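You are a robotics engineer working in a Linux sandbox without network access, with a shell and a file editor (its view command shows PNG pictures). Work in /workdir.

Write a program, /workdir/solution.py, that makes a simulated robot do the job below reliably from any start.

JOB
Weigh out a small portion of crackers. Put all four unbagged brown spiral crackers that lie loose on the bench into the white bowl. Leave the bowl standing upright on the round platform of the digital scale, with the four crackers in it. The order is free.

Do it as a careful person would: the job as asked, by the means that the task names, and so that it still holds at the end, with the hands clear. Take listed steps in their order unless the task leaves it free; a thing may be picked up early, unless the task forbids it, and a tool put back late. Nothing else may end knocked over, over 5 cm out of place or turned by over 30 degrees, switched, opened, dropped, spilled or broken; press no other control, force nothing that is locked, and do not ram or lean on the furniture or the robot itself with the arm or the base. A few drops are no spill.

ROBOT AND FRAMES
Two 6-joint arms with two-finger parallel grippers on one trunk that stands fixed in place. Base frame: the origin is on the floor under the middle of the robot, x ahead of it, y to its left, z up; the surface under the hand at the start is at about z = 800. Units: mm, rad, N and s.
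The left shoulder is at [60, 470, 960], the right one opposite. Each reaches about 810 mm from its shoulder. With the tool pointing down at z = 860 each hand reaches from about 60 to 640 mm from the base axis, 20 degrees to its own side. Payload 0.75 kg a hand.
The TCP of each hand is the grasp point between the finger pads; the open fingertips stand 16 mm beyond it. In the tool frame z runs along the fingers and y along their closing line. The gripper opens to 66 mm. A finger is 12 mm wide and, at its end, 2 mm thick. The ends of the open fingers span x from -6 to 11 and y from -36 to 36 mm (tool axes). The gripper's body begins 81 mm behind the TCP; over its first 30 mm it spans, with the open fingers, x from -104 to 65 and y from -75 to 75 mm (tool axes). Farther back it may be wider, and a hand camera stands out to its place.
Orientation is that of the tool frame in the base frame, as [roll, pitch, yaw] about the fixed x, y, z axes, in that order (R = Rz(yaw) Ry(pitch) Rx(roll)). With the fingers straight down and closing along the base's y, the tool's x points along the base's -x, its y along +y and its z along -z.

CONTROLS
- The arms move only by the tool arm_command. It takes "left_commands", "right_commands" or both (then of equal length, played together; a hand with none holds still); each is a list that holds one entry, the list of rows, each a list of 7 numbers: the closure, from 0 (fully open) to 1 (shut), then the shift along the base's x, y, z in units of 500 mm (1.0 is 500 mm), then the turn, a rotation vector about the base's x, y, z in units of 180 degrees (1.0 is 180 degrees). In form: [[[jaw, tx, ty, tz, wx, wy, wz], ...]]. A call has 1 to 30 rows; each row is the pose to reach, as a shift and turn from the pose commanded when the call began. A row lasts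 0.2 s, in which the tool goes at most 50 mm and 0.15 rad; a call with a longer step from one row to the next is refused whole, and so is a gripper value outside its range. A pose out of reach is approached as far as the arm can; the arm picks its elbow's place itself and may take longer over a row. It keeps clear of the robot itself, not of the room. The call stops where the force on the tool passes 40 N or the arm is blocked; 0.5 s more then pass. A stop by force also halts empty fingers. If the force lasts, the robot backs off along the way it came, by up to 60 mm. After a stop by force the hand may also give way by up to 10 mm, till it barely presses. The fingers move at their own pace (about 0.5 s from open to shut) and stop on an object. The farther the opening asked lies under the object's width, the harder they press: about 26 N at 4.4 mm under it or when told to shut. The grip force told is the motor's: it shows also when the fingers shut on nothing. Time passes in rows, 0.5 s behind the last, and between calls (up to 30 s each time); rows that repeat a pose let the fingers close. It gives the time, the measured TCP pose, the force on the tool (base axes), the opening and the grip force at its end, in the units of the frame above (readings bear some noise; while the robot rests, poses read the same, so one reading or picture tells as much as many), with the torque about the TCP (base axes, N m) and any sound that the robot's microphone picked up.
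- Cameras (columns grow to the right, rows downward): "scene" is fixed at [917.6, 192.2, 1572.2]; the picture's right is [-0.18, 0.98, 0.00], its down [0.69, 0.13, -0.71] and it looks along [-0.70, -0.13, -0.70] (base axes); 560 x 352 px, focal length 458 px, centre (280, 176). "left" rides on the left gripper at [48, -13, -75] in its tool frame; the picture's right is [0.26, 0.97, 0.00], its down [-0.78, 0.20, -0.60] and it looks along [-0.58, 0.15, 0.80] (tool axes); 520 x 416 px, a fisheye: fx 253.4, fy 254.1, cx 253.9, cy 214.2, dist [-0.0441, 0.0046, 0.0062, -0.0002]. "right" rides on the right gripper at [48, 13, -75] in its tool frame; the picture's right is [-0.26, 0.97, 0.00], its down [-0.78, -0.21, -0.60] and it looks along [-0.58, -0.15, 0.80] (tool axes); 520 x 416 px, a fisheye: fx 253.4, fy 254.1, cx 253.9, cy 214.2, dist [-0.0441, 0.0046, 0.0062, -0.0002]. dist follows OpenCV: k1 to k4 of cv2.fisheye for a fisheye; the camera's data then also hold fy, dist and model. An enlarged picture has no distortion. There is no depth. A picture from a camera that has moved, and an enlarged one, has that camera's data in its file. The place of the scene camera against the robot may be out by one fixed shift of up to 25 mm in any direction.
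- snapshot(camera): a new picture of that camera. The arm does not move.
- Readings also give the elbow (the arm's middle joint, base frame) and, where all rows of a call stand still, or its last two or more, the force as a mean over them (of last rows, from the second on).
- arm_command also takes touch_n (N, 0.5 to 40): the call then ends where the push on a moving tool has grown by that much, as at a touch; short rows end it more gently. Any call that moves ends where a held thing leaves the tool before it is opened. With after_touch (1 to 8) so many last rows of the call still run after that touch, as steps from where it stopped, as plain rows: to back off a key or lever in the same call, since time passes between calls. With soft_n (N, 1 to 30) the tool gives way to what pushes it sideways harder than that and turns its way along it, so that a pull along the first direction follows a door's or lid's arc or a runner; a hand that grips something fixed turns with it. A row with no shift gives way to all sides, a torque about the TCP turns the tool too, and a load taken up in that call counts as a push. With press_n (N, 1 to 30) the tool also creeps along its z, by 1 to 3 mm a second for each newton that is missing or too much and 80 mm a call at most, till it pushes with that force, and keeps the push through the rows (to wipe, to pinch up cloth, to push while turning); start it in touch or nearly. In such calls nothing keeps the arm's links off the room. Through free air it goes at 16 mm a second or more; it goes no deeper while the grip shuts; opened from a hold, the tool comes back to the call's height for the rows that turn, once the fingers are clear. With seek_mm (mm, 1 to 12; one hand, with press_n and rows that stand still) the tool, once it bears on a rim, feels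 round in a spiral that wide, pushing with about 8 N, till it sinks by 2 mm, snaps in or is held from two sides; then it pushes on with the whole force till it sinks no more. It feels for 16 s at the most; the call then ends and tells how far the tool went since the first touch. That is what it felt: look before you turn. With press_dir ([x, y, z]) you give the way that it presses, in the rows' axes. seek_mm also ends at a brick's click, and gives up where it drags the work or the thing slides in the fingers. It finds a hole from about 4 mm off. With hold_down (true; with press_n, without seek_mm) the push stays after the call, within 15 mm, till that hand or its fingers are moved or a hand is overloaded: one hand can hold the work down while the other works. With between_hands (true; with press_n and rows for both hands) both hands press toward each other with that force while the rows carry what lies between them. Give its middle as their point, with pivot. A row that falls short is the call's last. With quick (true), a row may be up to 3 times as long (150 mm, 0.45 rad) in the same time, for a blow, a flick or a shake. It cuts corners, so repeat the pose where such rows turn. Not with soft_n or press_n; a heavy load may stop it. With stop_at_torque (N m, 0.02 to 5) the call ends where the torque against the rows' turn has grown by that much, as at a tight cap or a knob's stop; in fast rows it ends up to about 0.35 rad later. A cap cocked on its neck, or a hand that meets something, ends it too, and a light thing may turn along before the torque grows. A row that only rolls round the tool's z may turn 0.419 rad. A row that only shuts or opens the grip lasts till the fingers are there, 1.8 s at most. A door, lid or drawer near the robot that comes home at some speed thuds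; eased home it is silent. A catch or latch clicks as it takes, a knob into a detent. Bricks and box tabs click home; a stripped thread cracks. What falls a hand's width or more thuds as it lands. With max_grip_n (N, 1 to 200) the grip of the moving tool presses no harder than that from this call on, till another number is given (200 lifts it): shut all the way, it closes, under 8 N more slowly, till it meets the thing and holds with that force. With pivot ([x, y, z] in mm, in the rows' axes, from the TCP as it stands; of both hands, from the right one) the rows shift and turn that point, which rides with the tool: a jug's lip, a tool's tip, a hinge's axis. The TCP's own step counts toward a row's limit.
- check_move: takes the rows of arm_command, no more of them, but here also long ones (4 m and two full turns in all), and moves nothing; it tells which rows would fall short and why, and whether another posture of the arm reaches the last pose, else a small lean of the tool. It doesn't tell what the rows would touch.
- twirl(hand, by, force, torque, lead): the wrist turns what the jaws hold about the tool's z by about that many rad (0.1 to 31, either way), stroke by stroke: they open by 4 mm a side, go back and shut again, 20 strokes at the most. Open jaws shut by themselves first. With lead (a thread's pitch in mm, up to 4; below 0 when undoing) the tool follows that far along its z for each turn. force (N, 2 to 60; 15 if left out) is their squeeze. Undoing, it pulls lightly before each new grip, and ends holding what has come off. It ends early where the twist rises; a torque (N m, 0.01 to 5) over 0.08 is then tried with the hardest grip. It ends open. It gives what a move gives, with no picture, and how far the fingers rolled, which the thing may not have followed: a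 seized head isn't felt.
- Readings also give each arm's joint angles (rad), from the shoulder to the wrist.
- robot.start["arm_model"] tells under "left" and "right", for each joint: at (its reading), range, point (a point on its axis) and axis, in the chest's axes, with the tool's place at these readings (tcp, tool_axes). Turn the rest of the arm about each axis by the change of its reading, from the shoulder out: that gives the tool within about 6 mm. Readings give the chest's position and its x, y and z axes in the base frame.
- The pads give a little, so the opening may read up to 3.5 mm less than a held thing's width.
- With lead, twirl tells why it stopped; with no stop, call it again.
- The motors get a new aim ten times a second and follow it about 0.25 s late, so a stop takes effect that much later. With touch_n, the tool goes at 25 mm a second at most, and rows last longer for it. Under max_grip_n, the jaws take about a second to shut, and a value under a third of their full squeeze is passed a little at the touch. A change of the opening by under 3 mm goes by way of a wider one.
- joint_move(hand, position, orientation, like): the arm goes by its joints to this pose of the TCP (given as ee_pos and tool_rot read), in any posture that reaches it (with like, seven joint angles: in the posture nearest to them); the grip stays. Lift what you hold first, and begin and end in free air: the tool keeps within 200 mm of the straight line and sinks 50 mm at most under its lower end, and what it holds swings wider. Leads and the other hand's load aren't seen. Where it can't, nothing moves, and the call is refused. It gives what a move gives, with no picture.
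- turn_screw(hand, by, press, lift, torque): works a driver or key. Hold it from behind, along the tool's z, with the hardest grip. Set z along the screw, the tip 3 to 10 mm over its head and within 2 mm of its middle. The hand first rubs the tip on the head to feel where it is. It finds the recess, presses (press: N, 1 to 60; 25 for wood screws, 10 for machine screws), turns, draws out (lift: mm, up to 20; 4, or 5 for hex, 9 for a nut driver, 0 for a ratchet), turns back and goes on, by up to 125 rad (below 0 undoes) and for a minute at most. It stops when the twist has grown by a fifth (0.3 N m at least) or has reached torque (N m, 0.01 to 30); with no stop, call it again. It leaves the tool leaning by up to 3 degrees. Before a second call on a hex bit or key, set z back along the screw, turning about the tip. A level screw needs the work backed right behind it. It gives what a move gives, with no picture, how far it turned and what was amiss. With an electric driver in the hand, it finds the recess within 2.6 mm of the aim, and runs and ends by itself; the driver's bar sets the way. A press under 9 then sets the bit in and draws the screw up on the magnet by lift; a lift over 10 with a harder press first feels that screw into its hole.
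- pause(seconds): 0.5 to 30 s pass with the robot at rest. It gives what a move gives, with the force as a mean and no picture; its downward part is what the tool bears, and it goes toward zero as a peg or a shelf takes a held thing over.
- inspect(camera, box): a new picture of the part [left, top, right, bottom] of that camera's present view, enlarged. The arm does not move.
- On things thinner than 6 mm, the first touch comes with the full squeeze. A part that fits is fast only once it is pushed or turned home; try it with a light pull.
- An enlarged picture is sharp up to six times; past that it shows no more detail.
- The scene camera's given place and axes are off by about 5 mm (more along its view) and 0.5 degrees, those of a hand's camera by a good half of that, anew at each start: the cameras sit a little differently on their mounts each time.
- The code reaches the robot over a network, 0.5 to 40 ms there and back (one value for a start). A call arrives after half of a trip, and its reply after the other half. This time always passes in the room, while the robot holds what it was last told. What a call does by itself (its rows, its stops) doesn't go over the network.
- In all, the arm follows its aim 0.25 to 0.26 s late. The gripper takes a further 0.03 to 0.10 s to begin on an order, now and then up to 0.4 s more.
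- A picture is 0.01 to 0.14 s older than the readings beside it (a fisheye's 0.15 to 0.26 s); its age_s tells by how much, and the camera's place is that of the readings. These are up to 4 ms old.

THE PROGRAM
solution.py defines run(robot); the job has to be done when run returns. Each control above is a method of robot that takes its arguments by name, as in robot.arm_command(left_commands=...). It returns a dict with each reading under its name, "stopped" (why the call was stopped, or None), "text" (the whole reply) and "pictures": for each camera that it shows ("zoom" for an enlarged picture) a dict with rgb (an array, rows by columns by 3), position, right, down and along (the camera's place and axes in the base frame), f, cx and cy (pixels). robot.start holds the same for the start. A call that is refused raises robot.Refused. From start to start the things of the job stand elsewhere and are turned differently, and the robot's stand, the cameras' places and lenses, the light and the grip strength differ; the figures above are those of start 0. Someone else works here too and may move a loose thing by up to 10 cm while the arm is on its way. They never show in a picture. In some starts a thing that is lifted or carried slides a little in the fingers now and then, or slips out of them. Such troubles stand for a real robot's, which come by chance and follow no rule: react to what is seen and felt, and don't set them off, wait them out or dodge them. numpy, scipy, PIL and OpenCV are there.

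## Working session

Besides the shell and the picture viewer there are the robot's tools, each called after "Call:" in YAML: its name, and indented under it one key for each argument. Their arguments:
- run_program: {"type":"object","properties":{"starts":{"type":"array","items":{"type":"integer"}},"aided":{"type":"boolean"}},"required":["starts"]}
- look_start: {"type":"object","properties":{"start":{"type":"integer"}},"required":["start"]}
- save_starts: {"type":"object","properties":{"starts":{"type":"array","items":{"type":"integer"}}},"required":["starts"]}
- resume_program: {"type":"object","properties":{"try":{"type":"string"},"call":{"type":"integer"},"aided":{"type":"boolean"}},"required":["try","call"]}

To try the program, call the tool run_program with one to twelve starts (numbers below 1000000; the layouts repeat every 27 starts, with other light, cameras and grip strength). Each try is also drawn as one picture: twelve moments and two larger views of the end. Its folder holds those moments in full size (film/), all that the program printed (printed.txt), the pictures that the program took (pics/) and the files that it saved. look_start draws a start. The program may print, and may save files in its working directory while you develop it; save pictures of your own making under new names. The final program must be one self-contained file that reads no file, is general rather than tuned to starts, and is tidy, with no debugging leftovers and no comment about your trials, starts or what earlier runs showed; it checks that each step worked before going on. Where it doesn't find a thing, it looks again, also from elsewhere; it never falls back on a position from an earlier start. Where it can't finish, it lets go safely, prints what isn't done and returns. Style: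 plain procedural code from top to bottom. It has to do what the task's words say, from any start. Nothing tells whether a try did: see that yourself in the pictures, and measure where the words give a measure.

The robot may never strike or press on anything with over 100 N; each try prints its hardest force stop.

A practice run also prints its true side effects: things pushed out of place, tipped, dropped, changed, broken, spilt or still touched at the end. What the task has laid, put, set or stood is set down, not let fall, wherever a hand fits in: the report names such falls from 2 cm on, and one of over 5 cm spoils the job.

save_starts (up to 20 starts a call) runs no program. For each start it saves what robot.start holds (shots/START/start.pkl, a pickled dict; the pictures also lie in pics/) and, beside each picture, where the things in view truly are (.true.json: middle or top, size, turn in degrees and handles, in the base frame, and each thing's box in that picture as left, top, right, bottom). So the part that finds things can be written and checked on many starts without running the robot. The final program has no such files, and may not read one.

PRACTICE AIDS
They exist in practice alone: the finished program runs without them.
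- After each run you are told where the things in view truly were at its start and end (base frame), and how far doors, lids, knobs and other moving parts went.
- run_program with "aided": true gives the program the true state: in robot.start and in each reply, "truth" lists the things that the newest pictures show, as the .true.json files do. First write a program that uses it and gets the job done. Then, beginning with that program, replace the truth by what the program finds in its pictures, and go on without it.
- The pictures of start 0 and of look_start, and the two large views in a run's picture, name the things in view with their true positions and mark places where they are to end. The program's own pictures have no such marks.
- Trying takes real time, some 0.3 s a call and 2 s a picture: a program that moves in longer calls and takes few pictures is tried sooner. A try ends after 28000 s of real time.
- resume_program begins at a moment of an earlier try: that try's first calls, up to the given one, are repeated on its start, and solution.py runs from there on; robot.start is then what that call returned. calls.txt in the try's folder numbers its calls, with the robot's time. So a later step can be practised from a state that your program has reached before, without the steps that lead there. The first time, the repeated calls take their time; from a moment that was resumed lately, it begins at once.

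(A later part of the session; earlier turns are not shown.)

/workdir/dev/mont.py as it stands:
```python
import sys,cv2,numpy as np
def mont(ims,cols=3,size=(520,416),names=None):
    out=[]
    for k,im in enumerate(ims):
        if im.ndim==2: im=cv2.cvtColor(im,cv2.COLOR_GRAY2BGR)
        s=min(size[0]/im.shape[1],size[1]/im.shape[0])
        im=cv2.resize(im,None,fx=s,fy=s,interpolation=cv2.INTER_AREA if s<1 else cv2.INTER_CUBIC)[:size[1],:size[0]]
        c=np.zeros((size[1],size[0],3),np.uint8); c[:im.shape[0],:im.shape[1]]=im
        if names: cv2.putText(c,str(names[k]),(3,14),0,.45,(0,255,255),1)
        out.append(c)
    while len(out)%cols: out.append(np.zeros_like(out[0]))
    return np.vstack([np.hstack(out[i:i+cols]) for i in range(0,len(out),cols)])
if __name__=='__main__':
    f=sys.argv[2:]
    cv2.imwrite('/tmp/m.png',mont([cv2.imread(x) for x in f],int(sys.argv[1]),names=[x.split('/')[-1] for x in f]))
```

Call:
run_program:
  starts: [156,157,158,159,160,161,162,163,164,165,166,167]
  aided: false

```text
start 156: the program ran to its end; ended at 370 s after 278 calls; force stops 0; side effects: none; picture: runs/050_start156/film.png
truly, at the start (base frame, mm): spiral cracker middle [375.0, -257.0, 802.0], turned 107.0 degrees; weighing bowl middle [373.0, -48.0, 828.0], turned 2.0 degrees; spiral cracker middle [376.0, -157.0, 803.0], turned -163.0 degrees; spiral cracker middle [278.0, -251.0, 803.0], turned 73.0 degrees; spiral cracker middle [458.0, 396.0, 803.0], turned -74.0 degrees; round scale platform middle [480.0, 120.0, 831.0], turned -90.0 degrees; power key middle [380.0, 101.0, 826.0], slid to -0.0 (shut 0.0, open 2.0); tare key middle [380.0, 78.0, 826.0], slid to -0.0 (shut 0.0, open 2.0); digital scale middle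 [450.0, 120.0, 814.0], turned -90.0 degrees; bucket lid middle [472.0, -522.0, 981.0], turned -90.0 degrees; see-through lid middle [563.0, -341.0, 806.0], turned -42.0 degrees; round flowered jar middle [469.0, -518.0, 886.0], turned 110.0 degrees; zip bag bundle middle [697.0, -159.0, 806.0], turned -91.0 degrees; zip bag middle [713.0, -161.0, 813.0]; zip bag middle [719.0, -162.0, 813.0]; zip bag middle [722.0, -156.0, 812.0]
truly, at the end (base frame, mm): weighing bowl middle [485.0, 112.0, 864.0], turned 12.0 degrees; spiral cracker middle [476.0, 110.0, 852.0], turned 36.0 degrees; spiral cracker middle [488.0, 116.0, 857.0], turned -23.0 degrees; round scale platform middle [481.0, 119.0, 831.0], turned -90.0 degrees; bucket lid middle [472.0, -522.0, 981.0], turned -90.0 degrees; round flowered jar middle [469.0, -518.0, 886.0], turned 110.0 degrees; see-through lid middle [563.0, -341.0, 806.0], turned -42.0 degrees; tare key middle [380.0, 78.0, 826.0], slid to -0.0 (shut 0.0, open 2.0); digital scale middle [450.0, 120.0, 814.0], turned -90.0 degrees
truly, parts that move: power key slides from 0 (shut) to 2 (open) mm: -0 at the start, -0 to -0 on the way, -0 at the end; tare key slides from 0 (shut) to 2 (open) mm: -0 at the start, -0 to -0 on the way, -0 at the end; tape roll turns from 0 (shut) to 360 (open) degrees: 0 at the start, 0 to 0 on the way, 0 at the end
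Done: the bowl stands on the scale with the four crackers in it.

start 157: the program ran to its end; ended at 410 s after 316 calls; force stops 0; side effects: none; picture: runs/050_start157/film.png
truly, at the start (base frame, mm): spiral cracker middle [537.0, -81.0, 802.0], turned 7.0 degrees; weighing bowl middle [418.0, -31.0, 828.0], turned -85.0 degrees; spiral cracker middle [422.0, -164.0, 803.0], turned 31.0 degrees; spiral cracker middle [413.0, -243.0, 803.0], turned 0.0 degrees; spiral cracker middle [337.0, 290.0, 803.0], turned -52.0 degrees; round scale platform middle [530.0, 120.0, 831.0], turned -90.0 degrees; power key middle [430.0, 101.0, 826.0], slid to -0.0 (shut 0.0, open 2.0); tare key middle [430.0, 78.0, 826.0], slid to -0.0 (shut 0.0, open 2.0); digital scale middle [500.0, 120.0, 814.0], turned -90.0 degrees; see-through lid middle [613.0, -341.0, 806.0], turned -42.0 degrees; bucket lid middle [522.0, -522.0, 981.0], turned -90.0 degrees
truly, at the end (base frame, mm): spiral cracker middle [531.0, 116.0, 847.0], turned 79.0 degrees; weighing bowl middle [534.0, 122.0, 864.0], turned -73.0 degrees; spiral cracker middle [534.0, 121.0, 842.0], turned 57.0 degrees; spiral cracker middle [530.0, 122.0, 852.0], turned 107.0 degrees; spiral cracker middle [540.0, 122.0, 858.0], turned -37.0 degrees; round scale platform middle [531.0, 119.0, 831.0], turned -90.0 degrees; bucket lid middle [522.0, -522.0, 981.0], turned -90.0 degrees; round flowered jar middle [519.0, -518.0, 886.0], turned 110.0 degrees
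truly, parts that move: power key slides from 0 (shut) to 2 (open) mm: -0 at the start, -0 to -0 on the way, -0 at the end; tare key slides from 0 (shut) to 2 (open) mm: -0 at the start, -0 to -0 on the way, -0 at the end; tape roll turns from 0 (shut) to 360 (open) degrees: 0 at the start, 0 to 0 on the way, 0 at the end
Done: the bowl stands on the scale with the four crackers in it.

start 158: the program ran to its end; ended at 329 s after 248 calls; force stops 0; side effects: none; picture: runs/050_start158/film.png
truly, at the start (base frame, mm): spiral cracker middle [443.0, -126.0, 802.0], turned -26.0 degrees; weighing bowl middle [368.0, 14.0, 828.0], turned -172.0 degrees; spiral cracker middle [306.0, -138.0, 803.0], turned 36.0 degrees; spiral cracker middle [281.0, -272.0, 803.0], turned -143.0 degrees; spiral cracker middle [458.0, 450.0, 803.0], turned -81.0 degrees; round scale platform middle [480.0, 170.0, 831.0], turned -90.0 degrees; tare key middle [380.0, 128.0, 826.0], slid to -0.0 (shut 0.0, open 2.0); power key middle [380.0, 151.0, 826.0], slid to -0.0 (shut 0.0, open 2.0); digital scale middle [450.0, 170.0, 814.0], turned -90.0 degrees; see-through lid middle [563.0, -291.0, 806.0], turned -42.0 degrees; bucket lid middle [472.0, -472.0, 981.0], turned -90.0 degrees; round flowered jar middle [469.0, -468.0, 886.0], turned 110.0 degrees; zip bag bundle middle [697.0, -109.0, 806.0], turned -91.0 degrees
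truly, at the end (base frame, mm): weighing bowl middle [482.0, 160.0, 864.0], turned -163.0 degrees; spiral cracker middle [475.0, 157.0, 847.0], turned 29.0 degrees; spiral cracker middle [480.0, 158.0, 852.0], turned -131.0 degrees; spiral cracker middle [475.0, 161.0, 858.0], turned -6.0 degrees; round scale platform middle [481.0, 169.0, 831.0], turned -90.0 degrees; bucket lid middle [472.0, -472.0, 981.0], turned -90.0 degrees; round flowered jar middle [469.0, -468.0, 886.0], turned 110.0 degrees; power key middle [380.0, 151.0, 826.0], slid to -0.0 (shut 0.0, open 2.0); tare key middle [380.0, 128.0, 826.0], slid to -0.0 (shut 0.0, open 2.0); digital scale middle [450.0, 170.0, 814.0], turned -90.0 degrees; see-through lid middle [563.0, -291.0, 806.0], turned -42.0 degrees
truly, parts that move: tare key slides from 0 (shut) to 2 (open) mm: -0 at the start, -0 to -0 on the way, -0 at the end; power key slides from 0 (shut) to 2 (open) mm: -0 at the start, -0 to -0 on the way, -0 at the end; tape roll turns from 0 (shut) to 360 (open) degrees: 0 at the start, 0 to 0 on the way, 0 at the end
Done: the bowl stands on the scale with the four crackers in it.

start 159: the program ran to its end; ended at 328 s after 245 calls; force stops 0; side effects: none; picture: runs/050_start159/film.png
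truly, at the start (base frame, mm): spiral cracker middle [382.0, -118.0, 802.0], turned 178.0 degrees; weighing bowl middle [343.0, -3.0, 828.0], turned 3.0 degrees; spiral cracker middle [324.0, -206.0, 803.0], turned -117.0 degrees; spiral cracker middle [248.0, -153.0, 803.0], turned 108.0 degrees; spiral cracker middle [248.0, 373.0, 803.0], turned 65.0 degrees; round scale platform middle [430.0, 170.0, 831.0], turned -90.0 degrees; tare key middle [330.0, 128.0, 826.0], slid to -0.0 (shut 0.0, open 2.0); power key middle [330.0, 151.0, 826.0], slid to -0.0 (shut 0.0, open 2.0); digital scale middle [400.0, 170.0, 814.0], turned -90.0 degrees; see-through lid middle [513.0, -291.0, 806.0], turned -42.0 degrees; cracker crumb middle [595.0, -226.0, 803.0], turned -90.0 degrees; zip bag bundle middle [647.0, -109.0, 806.0], turned -91.0 degrees; bucket lid middle [422.0, -472.0, 981.0], turned -90.0 degrees; zip bag middle [663.0, -111.0, 813.0]; zip bag middle [669.0, -112.0, 813.0]; zip bag middle [672.0, -106.0, 812.0]
truly, at the end (base frame, mm): weighing bowl middle [442.0, 168.0, 864.0], turned 13.0 degrees; spiral cracker middle [436.0, 168.0, 853.0], turned -132.0 degrees; spiral cracker middle [450.0, 159.0, 846.0], turned 143.0 degrees; spiral cracker middle [458.0, 168.0, 855.0], turned -155.0 degrees; round scale platform middle [430.0, 169.0, 831.0], turned -90.0 degrees; bucket lid middle [422.0, -472.0, 981.0], turned -90.0 degrees; round flowered jar middle [419.0, -468.0, 886.0], turned 110.0 degrees; power key middle [330.0, 151.0, 826.0], slid to -0.0 (shut 0.0, open 2.0); digital scale middle [400.0, 170.0, 814.0], turned -90.0 degrees; see-through lid middle [513.0, -291.0, 806.0], turned -42.0 degrees; tare key middle [330.0, 128.0, 826.0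], slid to -0.0 (shut 0.0, open 2.0); cheese stick bag middle [551.0, 434.0, 813.0], turned 132.0 degrees
truly, parts that move: tare key slides from 0 (shut) to 2 (open) mm: -0 at the start, -0 to -0 on the way, -0 at the end; power key slides from 0 (shut) to 2 (open) mm: -0 at the start, -0 to -0 on the way, -0 at the end; tape roll turns from 0 (shut) to 360 (open) degrees: 0 at the start, 0 to 0 on the way, 0 at the end
Done: the bowl stands on the scale with the four crackers in it.

start 160: the program ran to its end; ended at 295 s after 226 calls; force stops 0; side effects: none; picture: runs/050_start160/film.png
truly, at the start (base frame, mm): spiral cracker middle [450.0, -125.0, 802.0], turned 100.0 degrees; weighing bowl middle [265.0, -74.0, 828.0], turned 5.0 degrees; spiral cracker middle [271.0, -300.0, 803.0], turned 58.0 degrees; spiral cracker middle [295.0, -200.0, 803.0], turned -149.0 degrees; spiral cracker middle [427.0, 240.0, 803.0], turned 2.0 degrees; round scale platform middle [430.0, 120.0, 831.0], turned -90.0 degrees; tare key middle [330.0, 78.0, 826.0], slid to -0.0 (shut 0.0, open 2.0); power key middle [330.0, 101.0, 826.0], slid to -0.0 (shut 0.0, open 2.0); digital scale middle [400.0, 120.0, 814.0], turned -90.0 degrees; bucket lid middle [422.0, -522.0, 981.0], turned -90.0 degrees; see-through lid middle [513.0, -341.0, 806.0], turned -42.0 degrees; round flowered jar middle [419.0, -518.0, 886.0], turned 110.0 degrees; cracker crumb middle [595.0, -276.0, 803.0], turned -90.0 degrees; zip bag bundle middle [647.0, -159.0, 806.0], turned -91.0 degrees; zip bag middle [663.0, -161.0, 813.0]; zip bag middle [669.0, -162.0, 813.0]
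truly, at the end (base frame, mm): spiral cracker middle [442.0, 105.0, 847.0], turned 108.0 degrees; weighing bowl middle [436.0, 115.0, 864.0], turned 10.0 degrees; spiral cracker middle [438.0, 113.0, 852.0], turned 51.0 degrees; spiral cracker middle [436.0, 116.0, 842.0], turned -169.0 degrees; spiral cracker middle [445.0, 116.0, 858.0], turned -42.0 degrees; round scale platform middle [430.0, 119.0, 831.0], turned -90.0 degrees; bucket lid middle [422.0, -522.0, 981.0], turned -90.0 degrees; round flowered jar middle [419.0, -518.0, 886.0], turned 110.0 degrees; see-through lid middle [513.0, -341.0, 806.0], turned -42.0 degrees; power key middle [330.0, 101.0, 826.0], slid to -0.0 (shut 0.0, open 2.0); cheese stick bag middle [551.0, 384.0, 813.0], turned 132.0 degrees; digital scale middle [400.0, 120.0, 814.0], turned -90.0 degrees; tare key middle [330.0, 78.0, 826.0], slid to -0.0 (shut 0.0, open 2.0)
truly, parts that move: tare key slides from 0 (shut) to 2 (open) mm: -0 at the start, -0 to -0 on the way, -0 at the end; power key slides from 0 (shut) to 2 (open) mm: -0 at the start, -0 to -0 on the way, -0 at the end; tape roll turns from 0 (shut) to 360 (open) degrees: 0 at the start, 0 to 0 on the way, 0 at the end
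Done: the bowl stands on the scale with the four crackers in it.

start 161: the program ran to its end; ended at 330 s after 253 calls; force stops 0; side effects: none; picture: runs/050_start161/film.png
truly, at the start (base frame, mm): spiral cracker middle [497.0, -149.0, 802.0], turned 11.0 degrees; weighing bowl middle [360.0, -50.0, 828.0], turned -90.0 degrees; spiral cracker middle [322.0, -192.0, 803.0], turned -67.0 degrees; spiral cracker middle [283.0, -336.0, 803.0], turned 144.0 degrees; spiral cracker middle [334.0, 297.0, 803.0], turned -153.0 degrees; round scale platform middle [480.0, 120.0, 831.0], turned -90.0 degrees; tare key middle [380.0, 78.0, 826.0], slid to -0.0 (shut 0.0, open 2.0); power key middle [380.0, 101.0, 826.0], slid to -0.0 (shut 0.0, open 2.0); digital scale middle [450.0, 120.0, 814.0], turned -90.0 degrees; bucket lid middle [472.0, -522.0, 981.0], turned -90.0 degrees; see-through lid middle [563.0, -341.0, 806.0], turned -42.0 degrees
truly, at the end (base frame, mm): spiral cracker middle [487.0, 106.0, 847.0], turned 99.0 degrees; weighing bowl middle [490.0, 113.0, 864.0], turned -77.0 degrees; spiral cracker middle [483.0, 113.0, 853.0], turned -165.0 degrees; spiral cracker middle [512.0, 104.0, 851.0], turned -91.0 degrees; round scale platform middle [480.0, 119.0, 831.0], turned -90.0 degrees; bucket lid middle [472.0, -522.0, 981.0], turned -90.0 degrees; round flowered jar middle [469.0, -518.0, 886.0], turned 110.0 degrees; see-through lid middle [563.0, -341.0, 806.0], turned -42.0 degrees; power key middle [380.0, 101.0, 826.0], slid to -0.0 (shut 0.0, open 2.0); tare key middle [380.0, 78.0, 826.0], slid to -0.0 (shut 0.0, open 2.0); digital scale middle [450.0, 120.0, 814.0], turned -90.0 degrees
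truly, parts that move: tare key slides from 0 (shut) to 2 (open) mm: -0 at the start, -0 to -0 on the way, -0 at the end; power key slides from 0 (shut) to 2 (open) mm: -0 at the start, -0 to -0 on the way, -0 at the end; tape roll turns from 0 (shut) to 360 (open) degrees: 0 at the start, 0 to 0 on the way, 0 at the end
Setback: stopped in row 2 (left hand): the held thing left the tool; the commanded pose is now the measured one
Done: the bowl stands on the scale with the four crackers in it.

start 162: the program ran to its end; ended at 321 s after 242 calls; force stops 0; side effects: none; picture: runs/050_start162/film.png
truly, at the start (base frame, mm): spiral cracker middle [474.0, -95.0, 802.0], turned -157.0 degrees; weighing bowl middle [335.0, 4.0, 828.0], turned 20.0 degrees; spiral cracker middle [287.0, -144.0, 803.0], turned 173.0 degrees; spiral cracker middle [334.0, -285.0, 803.0], turned -28.0 degrees; spiral cracker middle [412.0, 405.0, 803.0], turned -31.0 degrees; round scale platform middle [480.0, 170.0, 831.0], turned -90.0 degrees; tare key middle [380.0, 128.0, 826.0], slid to -0.0 (shut 0.0, open 2.0); power key middle [380.0, 151.0, 826.0], slid to -0.0 (shut 0.0, open 2.0); digital scale middle [450.0, 170.0, 814.0], turned -90.0 degrees; label bowl middle [673.0, 243.0, 822.0], turned -90.0 degrees; snack label middle [677.0, 241.0, 810.0], turned -112.0 degrees; bucket lid middle [472.0, -472.0, 981.0], turned -90.0 degrees
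truly, at the end (base frame, mm): weighing bowl middle [480.0, 166.0, 864.0], turned 25.0 degrees; spiral cracker middle [477.0, 165.0, 853.0], turned -132.0 degrees; spiral cracker middle [464.0, 167.0, 856.0], turned 8.0 degrees; round scale platform middle [480.0, 169.0, 831.0], turned -90.0 degrees; bucket lid middle [472.0, -472.0, 981.0], turned -90.0 degrees; round flowered jar middle [469.0, -468.0, 886.0], turned 110.0 degrees; tare key middle [380.0, 128.0, 826.0], slid to -0.0 (shut 0.0, open 2.0); digital scale middle [450.0, 170.0, 814.0], turned -90.0 degrees; see-through lid middle [563.0, -291.0, 806.0], turned -42.0 degrees
truly, parts that move: tare key slides from 0 (shut) to 2 (open) mm: -0 at the start, -0 to -0 on the way, -0 at the end; power key slides from 0 (shut) to 2 (open) mm: -0 at the start, -0 to -0 on the way, -0 at the end; tape roll turns from 0 (shut) to 360 (open) degrees: 0 at the start, 0 to 0 on the way, 0 at the end
Done: the bowl stands on the scale with the four crackers in it.

start 163: the program ran to its end; ended at 354 s after 267 calls; force stops 0; side effects: none; picture: runs/050_start163/film.png
truly, at the start (base frame, mm): spiral cracker middle [525.0, -125.0, 802.0], turned 176.0 degrees; weighing bowl middle [445.0, 10.0, 828.0], turned -164.0 degrees; spiral cracker middle [392.0, -117.0, 803.0], turned 159.0 degrees; spiral cracker middle [441.0, -199.0, 803.0], turned 43.0 degrees; spiral cracker middle [381.0, 353.0, 803.0], turned 67.0 degrees; round scale platform middle [530.0, 170.0, 831.0], turned -90.0 degrees; tare key middle [430.0, 128.0, 826.0], slid to -0.0 (shut 0.0, open 2.0); power key middle [430.0, 151.0, 826.0], slid to -0.0 (shut 0.0, open 2.0); digital scale middle [500.0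, 170.0, 814.0], turned -90.0 degrees; bucket lid middle [522.0, -472.0, 981.0], turned -90.0 degrees; see-through lid middle [613.0, -291.0, 806.0], turned -42.0 degrees; round flowered jar middle [519.0, -468.0, 886.0], turned 110.0 degrees
truly, at the end (base frame, mm): spiral cracker middle [535.0, 174.0, 847.0], turned 62.0 degrees; weighing bowl middle [533.0, 169.0, 864.0], turned -160.0 degrees; spiral cracker middle [537.0, 172.0, 853.0], turned 37.0 degrees; spiral cracker middle [524.0, 165.0, 857.0], turned -167.0 degrees; round scale platform middle [531.0, 169.0, 831.0], turned -90.0 degrees; bucket lid middle [522.0, -472.0, 981.0], turned -90.0 degrees; round flowered jar middle [519.0, -468.0, 886.0], turned 110.0 degrees; power key middle [430.0, 151.0, 826.0], slid to -0.0 (shut 0.0, open 2.0); digital scale middle [500.0, 170.0, 814.0], turned -90.0 degrees
truly, parts that move: tare key slides from 0 (shut) to 2 (open) mm: -0 at the start, -0 to -0 on the way, -0 at the end; power key slides from 0 (shut) to 2 (open) mm: -0 at the start, -0 to -0 on the way, -0 at the end; tape roll turns from 0 (shut) to 360 (open) degrees: 0 at the start, 0 to 0 on the way, 0 at the end
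Setback: stopped in row 3 (right hand): the held thing left the tool; the commanded pose is now the measured one
Done: the bowl stands on the scale with the four crackers in it.

start 164: the program ran to its end; ended at 326 s after 245 calls; force stops 0; side effects: none; picture: runs/050_start164/film.png
truly, at the start (base frame, mm): spiral cracker middle [499.0, -81.0, 802.0], turned 158.0 degrees; weighing bowl middle [319.0, 4.0, 828.0], turned 71.0 degrees; spiral cracker middle [305.0, -169.0, 803.0], turned -36.0 degrees; spiral cracker middle [318.0, -259.0, 803.0], turned 76.0 degrees; spiral cracker middle [467.0, 345.0, 803.0], turned -56.0 degrees; round scale platform middle [480.0, 170.0, 831.0], turned -90.0 degrees; tare key middle [380.0, 128.0, 826.0], slid to -0.0 (shut 0.0, open 2.0); power key middle [380.0, 151.0, 826.0], slid to -0.0 (shut 0.0, open 2.0); digital scale middle [450.0, 170.0, 814.0], turned -90.0 degrees; see-through lid middle [563.0, -291.0, 806.0], turned -42.0 degrees; bucket lid middle [472.0, -472.0, 981.0], turned -90.0 degrees; zip bag bundle middle [697.0, -109.0, 806.0], turned -91.0 degrees; round flowered jar middle [469.0, -468.0, 886.0], turned 110.0 degrees; zip bag middle [713.0, -111.0, 813.0]
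truly, at the end (base frame, mm): weighing bowl middle [481.0, 165.0, 864.0], turned 77.0 degrees; spiral cracker middle [481.0, 168.0, 851.0], turned 54.0 degrees; spiral cracker middle [486.0, 163.0, 857.0], turned -31.0 degrees; round scale platform middle [480.0, 169.0, 831.0], turned -90.0 degrees; bucket lid middle [472.0, -472.0, 981.0], turned -90.0 degrees; round flowered jar middle [469.0, -468.0, 886.0], turned 110.0 degrees; power key middle [380.0, 151.0, 826.0], slid to -0.0 (shut 0.0, open 2.0); tare key middle [380.0, 128.0, 826.0], slid to -0.0 (shut 0.0, open 2.0); digital scale middle [450.0, 170.0, 814.0], turned -90.0 degrees; see-through lid middle [563.0, -291.0, 806.0], turned -42.0 degrees
truly, parts that move: tare key slides from 0 (shut) to 2 (open) mm: -0 at the start, -0 to -0 on the way, -0 at the end; power key slides from 0 (shut) to 2 (open) mm: -0 at the start, -0 to -0 on the way, -0 at the end
Done: the bowl stands on the scale with the four crackers in it.

start 165: the program ran to its end; ended at 335 s after 248 calls; force stops 0; side effects: none; picture: runs/050_start165/film.png
truly, at the start (base frame, mm): spiral cracker middle [440.0, -279.0, 802.0], turned -50.0 degrees; weighing bowl middle [330.0, -148.0, 828.0], turned 176.0 degrees; spiral cracker middle [274.0, -313.0, 803.0], turned -21.0 degrees; spiral cracker middle [404.0, -429.0, 803.0], turned 60.0 degrees; spiral cracker middle [387.0, 265.0, 803.0], turned 0.0 degrees; round scale platform middle [480.0, 20.0, 831.0], turned -90.0 degrees; power key middle [380.0, 1.0, 826.0], slid to -0.0 (shut 0.0, open 2.0); tare key middle [380.0, -22.0, 826.0], slid to -0.0 (shut 0.0, open 2.0); digital scale middle [450.0, 20.0, 814.0], turned -90.0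 degrees; bucket lid middle [472.0, -622.0, 981.0], turned -90.0 degrees; see-through lid middle [563.0, -441.0, 806.0], turned -42.0 degrees; round flowered jar middle [469.0, -618.0, 886.0], turned 110.0 degrees; label bowl middle [672.0, 93.0, 822.0], turned -90.0 degrees
truly, at the end (base frame, mm): spiral cracker middle [480.0, 11.0, 842.0], turned 71.0 degrees; weighing bowl middle [480.0, 16.0, 864.0], turned 177.0 degrees; spiral cracker middle [481.0, 19.0, 847.0], turned 30.0 degrees; spiral cracker middle [483.0, 18.0, 852.0], turned 32.0 degrees; spiral cracker middle [482.0, 18.0, 858.0], turned -31.0 degrees; round scale platform middle [480.0, 21.0, 831.0], turned -90.0 degrees; bucket lid middle [472.0, -622.0, 981.0], turned -90.0 degrees; round flowered jar middle [469.0, -618.0, 886.0], turned 110.0 degrees; see-through lid middle [563.0, -441.0, 806.0], turned -42.0 degrees
truly, parts that move: power key slides from 0 (shut) to 2 (open) mm: -0 at the start, -0 to -0 on the way, -0 at the end; tare key slides from 0 (shut) to 2 (open) mm: -0 at the start, -0 to -0 on the way, -0 at the end; tape roll turns from 0 (shut) to 360 (open) degrees: 0 at the start, 0 to 0 on the way, 0 at the end
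Done: the bowl stands on the scale with the four crackers in it.

start 166: the program ran to its end; ended at 331 s after 251 calls; force stops 0; side effects: none; picture: runs/050_start166/film.png
truly, at the start (base frame, mm): spiral cracker middle [467.0, -99.0, 802.0], turned -127.0 degrees; weighing bowl middle [332.0, -54.0, 828.0], turned 95.0 degrees; spiral cracker middle [314.0, -245.0, 803.0], turned -104.0 degrees; spiral cracker middle [385.0, -175.0, 803.0], turned -173.0 degrees; spiral cracker middle [454.0, 416.0, 803.0], turned 52.0 degrees; round scale platform middle [480.0, 170.0, 831.0], turned -90.0 degrees; power key middle [380.0, 151.0, 826.0], slid to -0.0 (shut 0.0, open 2.0); tare key middle [380.0, 128.0, 826.0], slid to -0.0 (shut 0.0, open 2.0); digital scale middle [450.0, 170.0, 814.0], turned -90.0 degrees; see-through lid middle [563.0, -291.0, 806.0], turned -42.0 degrees; bucket lid middle [472.0, -472.0, 981.0], turned -90.0 degrees; round flowered jar middle [469.0, -468.0, 886.0], turned 110.0 degrees; label bowl middle [672.0, 243.0, 822.0], turned -90.0 degrees; zip bag bundle middle [697.0, -109.0, 806.0], turned -91.0 degrees; snack label middle [665.0, 247.0, 809.0], turned -80.0 degrees; label backing middle [664.0, 249.0, 808.0], turned -30.0 degrees
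truly, at the end (base frame, mm): spiral cracker middle [482.0, 167.0, 842.0], turned -73.0 degrees; weighing bowl middle [482.0, 168.0, 864.0], turned 96.0 degrees; spiral cracker middle [475.0, 165.0, 852.0], turned -139.0 degrees; spiral cracker middle [480.0, 168.0, 847.0], turned -155.0 degrees; spiral cracker middle [471.0, 172.0, 857.0], turned -19.0 degrees; round scale platform middle [481.0, 169.0, 831.0], turned -90.0 degrees; bucket lid middle [472.0, -472.0, 981.0], turned -90.0 degrees; round flowered jar middle [469.0, -468.0, 886.0], turned 110.0 degrees; power key middle [380.0, 151.0, 826.0], slid to -0.0 (shut 0.0, open 2.0); tare key middle [380.0, 128.0, 826.0], slid to -0.0 (shut 0.0, open 2.0); digital scale middle [450.0, 170.0, 814.0], turned -90.0 degrees; see-through lid middle [563.0, -291.0, 806.0], turned -42.0 degrees
truly, parts that move: power key slides from 0 (shut) to 2 (open) mm: -0 at the start, -0 to -0 on the way, -0 at the end; tare key slides from 0 (shut) to 2 (open) mm: -0 at the start, -0 to -0 on the way, -0 at the end; tape roll turns from 0 (shut) to 360 (open) degrees: 0 at the start, 0 to 0 on the way, 0 at the end
Done: the bowl stands on the scale with the four crackers in it.

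start 167: the program ran to its end; ended at 403 s after 303 calls; force stops 0; side effects: none; picture: runs/050_start167/film.png
truly, at the start (base frame, mm): spiral cracker middle [467.0, -174.0, 802.0], turned 75.0 degrees; weighing bowl middle [425.0, -46.0, 828.0], turned 95.0 degrees; spiral cracker middle [378.0, -204.0, 803.0], turned 94.0 degrees; spiral cracker middle [277.0, -221.0, 803.0], turned 172.0 degrees; spiral cracker middle [431.0, 238.0, 803.0], turned 92.0 degrees; round scale platform middle [480.0, 120.0, 831.0], turned -90.0 degrees; tare key middle [380.0, 78.0, 826.0], slid to -0.0 (shut 0.0, open 2.0); power key middle [380.0, 101.0, 826.0], slid to -0.0 (shut 0.0, open 2.0); digital scale middle [450.0, 120.0, 814.0], turned -90.0 degrees; see-through lid middle [563.0, -341.0, 806.0], turned -42.0 degrees; bucket lid middle [472.0, -522.0, 981.0], turned -90.0 degrees; round flowered jar middle [469.0, -518.0, 886.0], turned 110.0 degrees; zip bag bundle middle [697.0, -159.0, 806.0], turned -91.0 degrees; zip bag middle [713.0, -161.0, 813.0]; zip bag middle [719.0, -162.0, 813.0]; zip bag middle [722.0, -156.0, 812.0]
truly, at the end (base frame, mm): spiral cracker middle [478.0, 110.0, 842.0], turned 60.0 degrees; weighing bowl middle [481.0, 114.0, 864.0], turned 101.0 degrees; spiral cracker middle [475.0, 110.0, 847.0], turned 38.0 degrees; spiral cracker middle [474.0, 109.0, 852.0], turned 173.0 degrees; spiral cracker middle [476.0, 115.0, 858.0], turned 137.0 degrees; round scale platform middle [481.0, 119.0, 831.0], turned -89.0 degrees; bucket lid middle [472.0, -522.0, 981.0], turned -90.0 degrees; round flowered jar middle [469.0, -518.0, 886.0], turned 110.0 degrees; see-through lid middle [563.0, -341.0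, 806.0], turned -42.0 degrees; power key middle [380.0, 101.0, 826.0], slid to -0.0 (shut 0.0, open 2.0)
truly, parts that move: tare key slides from 0 (shut) to 2 (open) mm: -0 at the start, -0 to -0 on the way, -0 at the end; power key slides from 0 (shut) to 2 (open) mm: -0 at the start, -0 to -0 on the way, -0 at the end; tape roll turns from 0 (shut) to 360 (open) degrees: 0 at the start, 0 to 0 on the way, 0 at the end
Setback: stopped in row 7 (left hand): the held thing left the tool; the commanded pose is now the measured one
Done: the bowl stands on the scale with the four crackers in it.
```

```bash
cd /workdir/dev; cat > ends.py <<'E'
import sys,glob,cv2
from mont import mont
ims=[];names=[]
for d in sorted(glob.glob(f'/workdir/runs/{sys.argv[1]}_start*')):
    fs=sorted(glob.glob(d+'/pics/*.png')); hand=[f for f in fs if 'scene' not in f]; sc=[f for f in fs if 'scene' in f]
    ims+=[cv2.imread(sc[-1]),cv2.imread(hand[-9])[:280,40:480]]; names+=[d[-3:]+' end',d[-3:]+' bowl']
cv2.imwrite('/tmp/m.png',mont(ims,4,(440,280),names))
E
python3 ends.py 050
python3 - <<'E'
import glob,cv2,os
from mont import mont
for s in (161,163,167):
    fs=[f for f in sorted(glob.glob(f'/workdir/runs/050_start{s}/pics/*.png')) if 'scene' not in f][10:-8]
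    cv2.imwrite(f'/tmp/m{s}.png',mont([cv2.imread(f)[:330,50:470] for f in fs],8,(200,157),[os.path.basename(f)[:5] for f in fs]))
E
```

```text
(no output)
```

View /tmp/m.png

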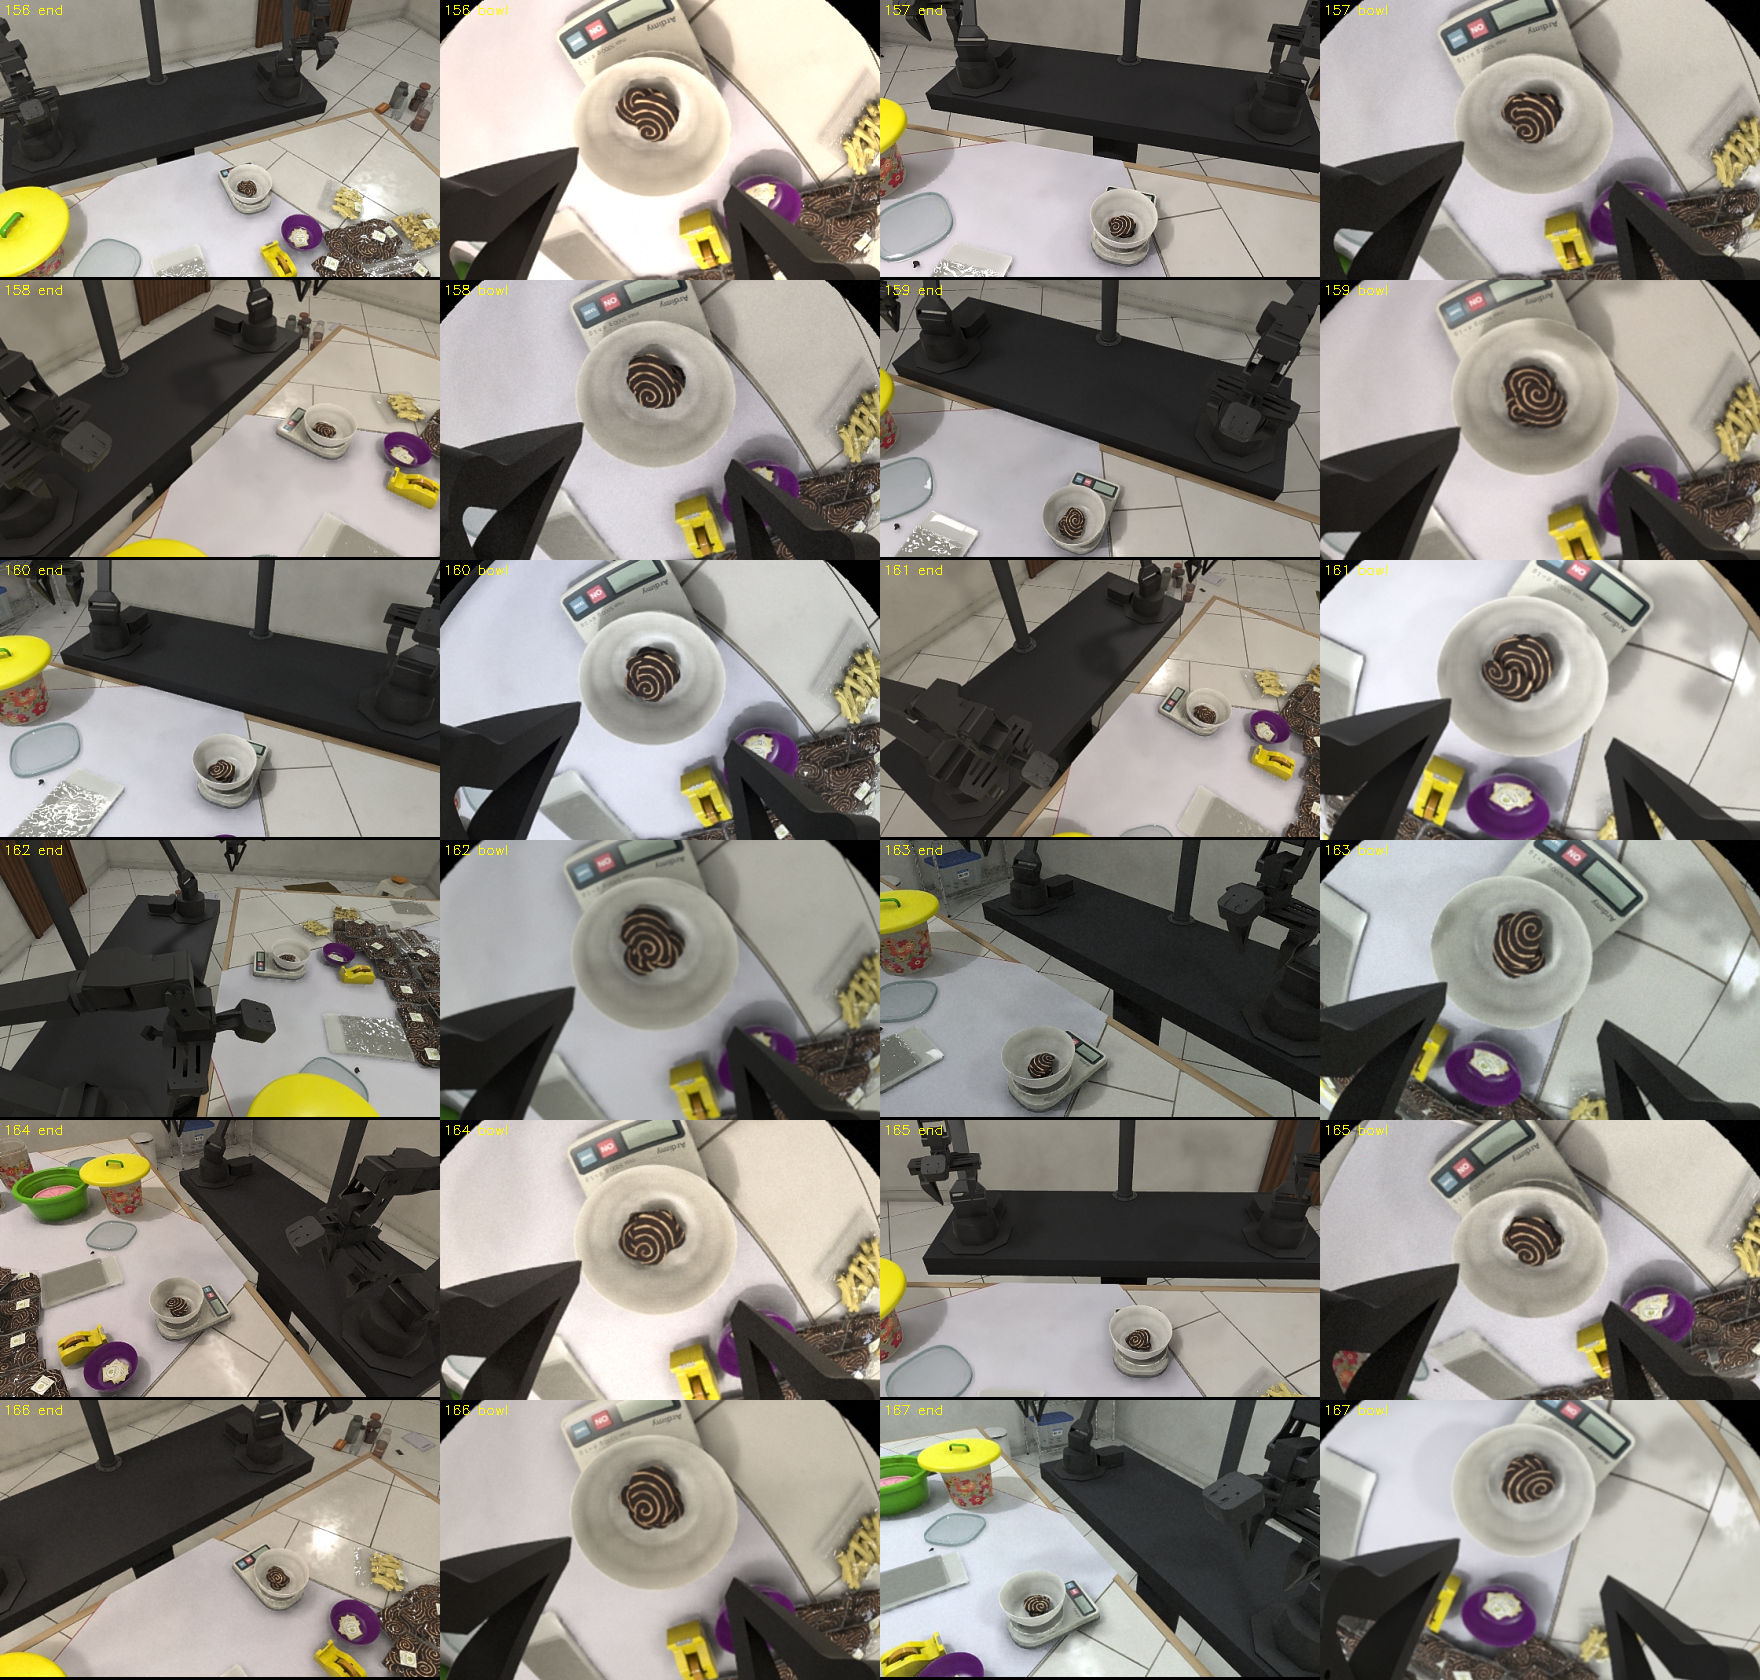

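View /tmp/m161.png

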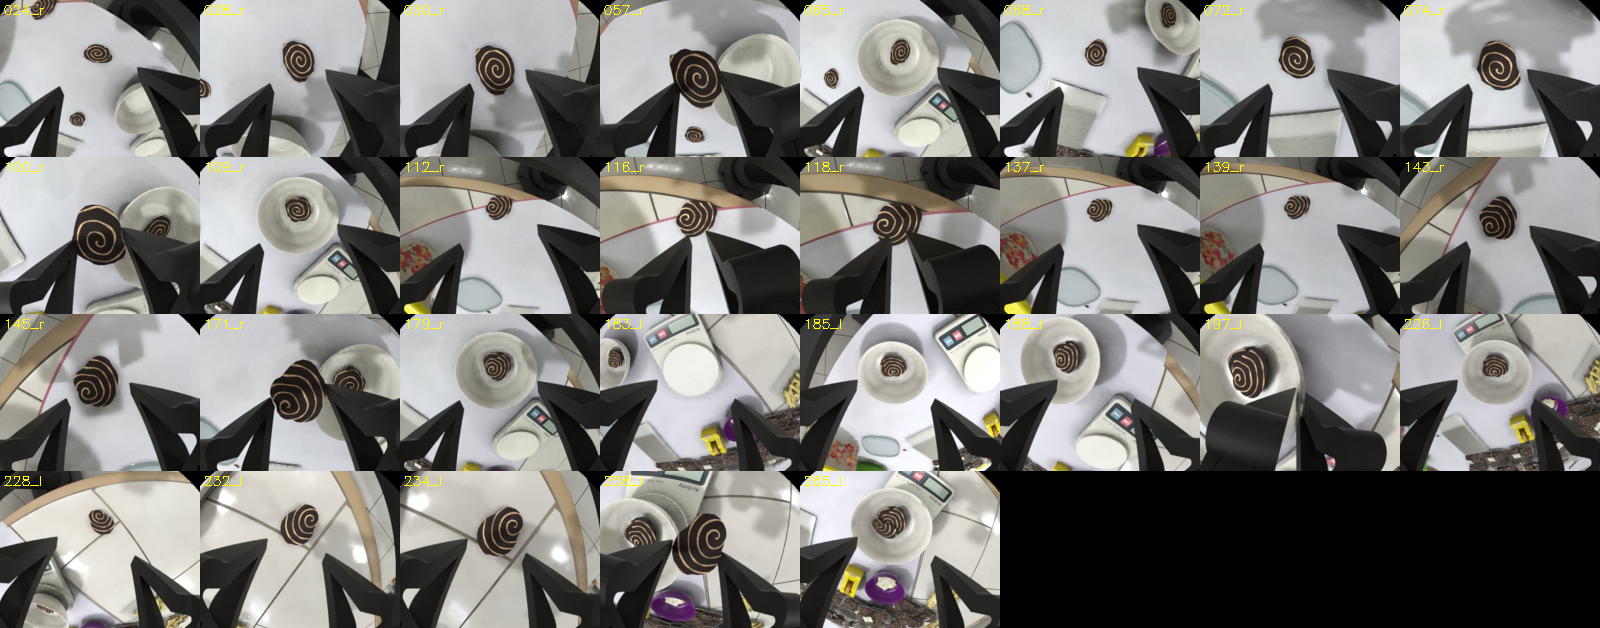

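View /tmp/m163.png

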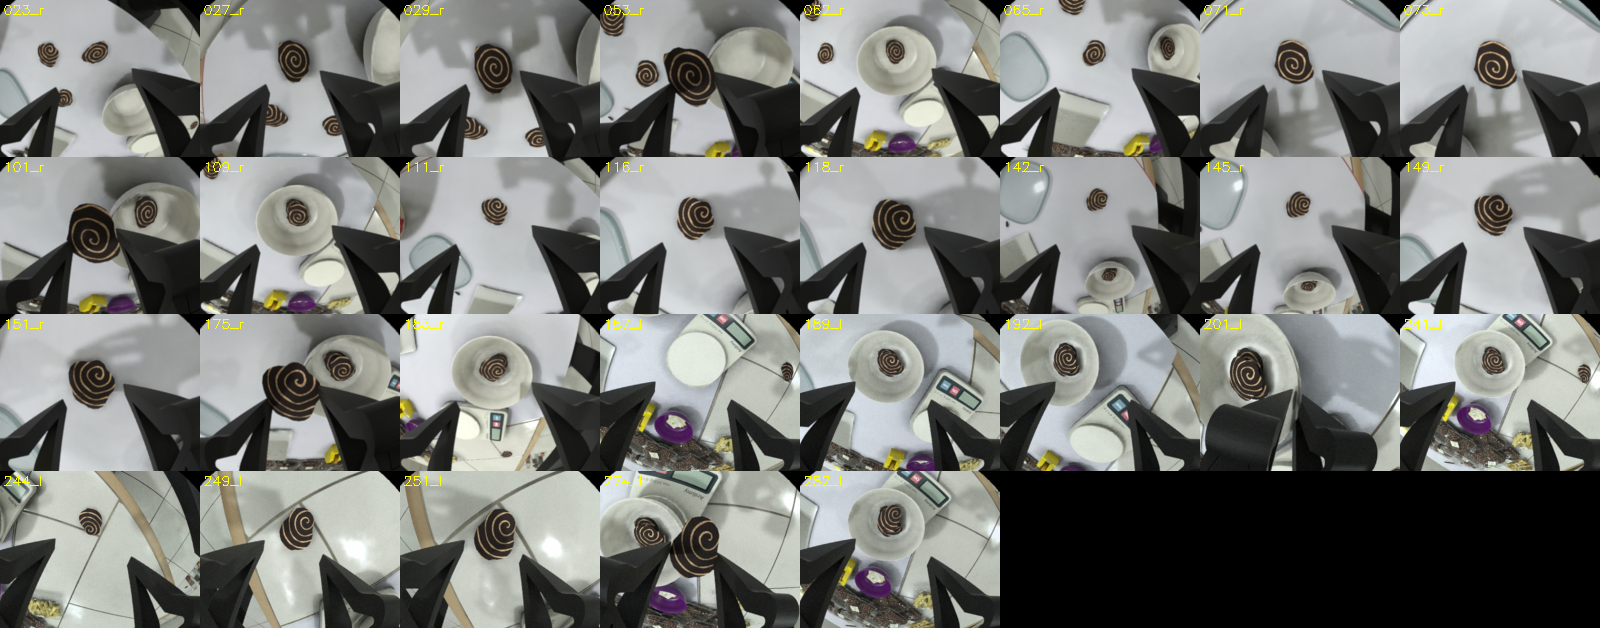

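View /tmp/m167.png

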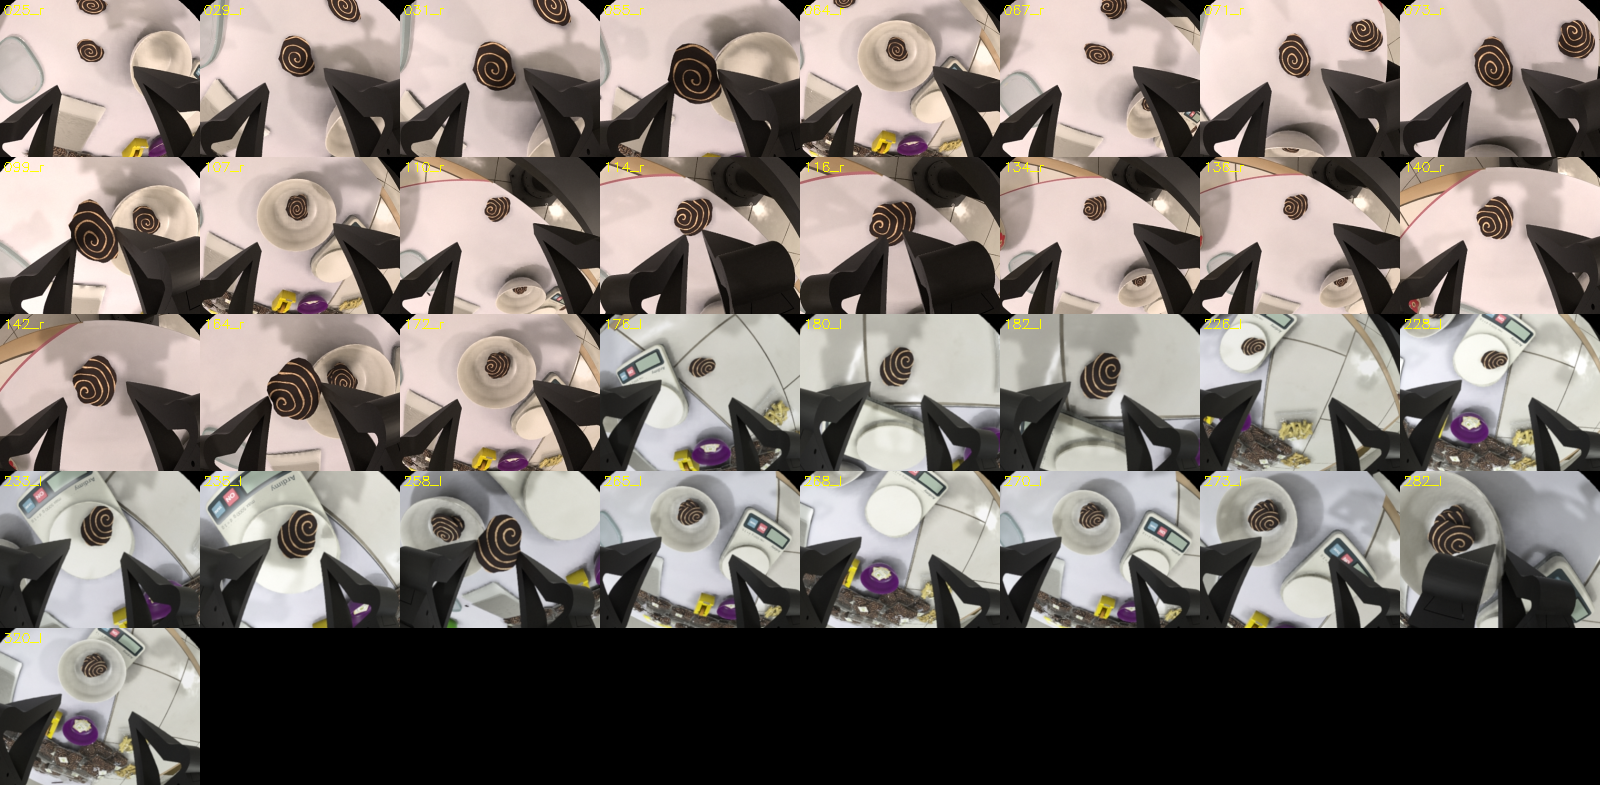

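```bash
cd /workdir; cmp solution.py runs/050_start167/solution.py && echo same-as-tested; grep -n "open(\|pickle\|truth\|DEV\|^import\|^from\|print(" solution.py; python3 -m pyflakes solution.py 2>&1 | head
```

```text
same-as-tested
7:import cv2
8:import numpy as np
9:from scipy import ndimage, signal, sparse
10:from scipy.spatial.transform import Rotation
1245:        print("Setback:", setback)
1273:        print(f"Not done: only {inside} of the {CRACKERS} crackers are known to be in the bowl.")
1275:        print("Not done: the bowl isn't seen standing on the scale's platform.")
1277:        print("Done: the bowl stands on the scale with the four crackers in it.")
python3.13: No module named pyflakes
```

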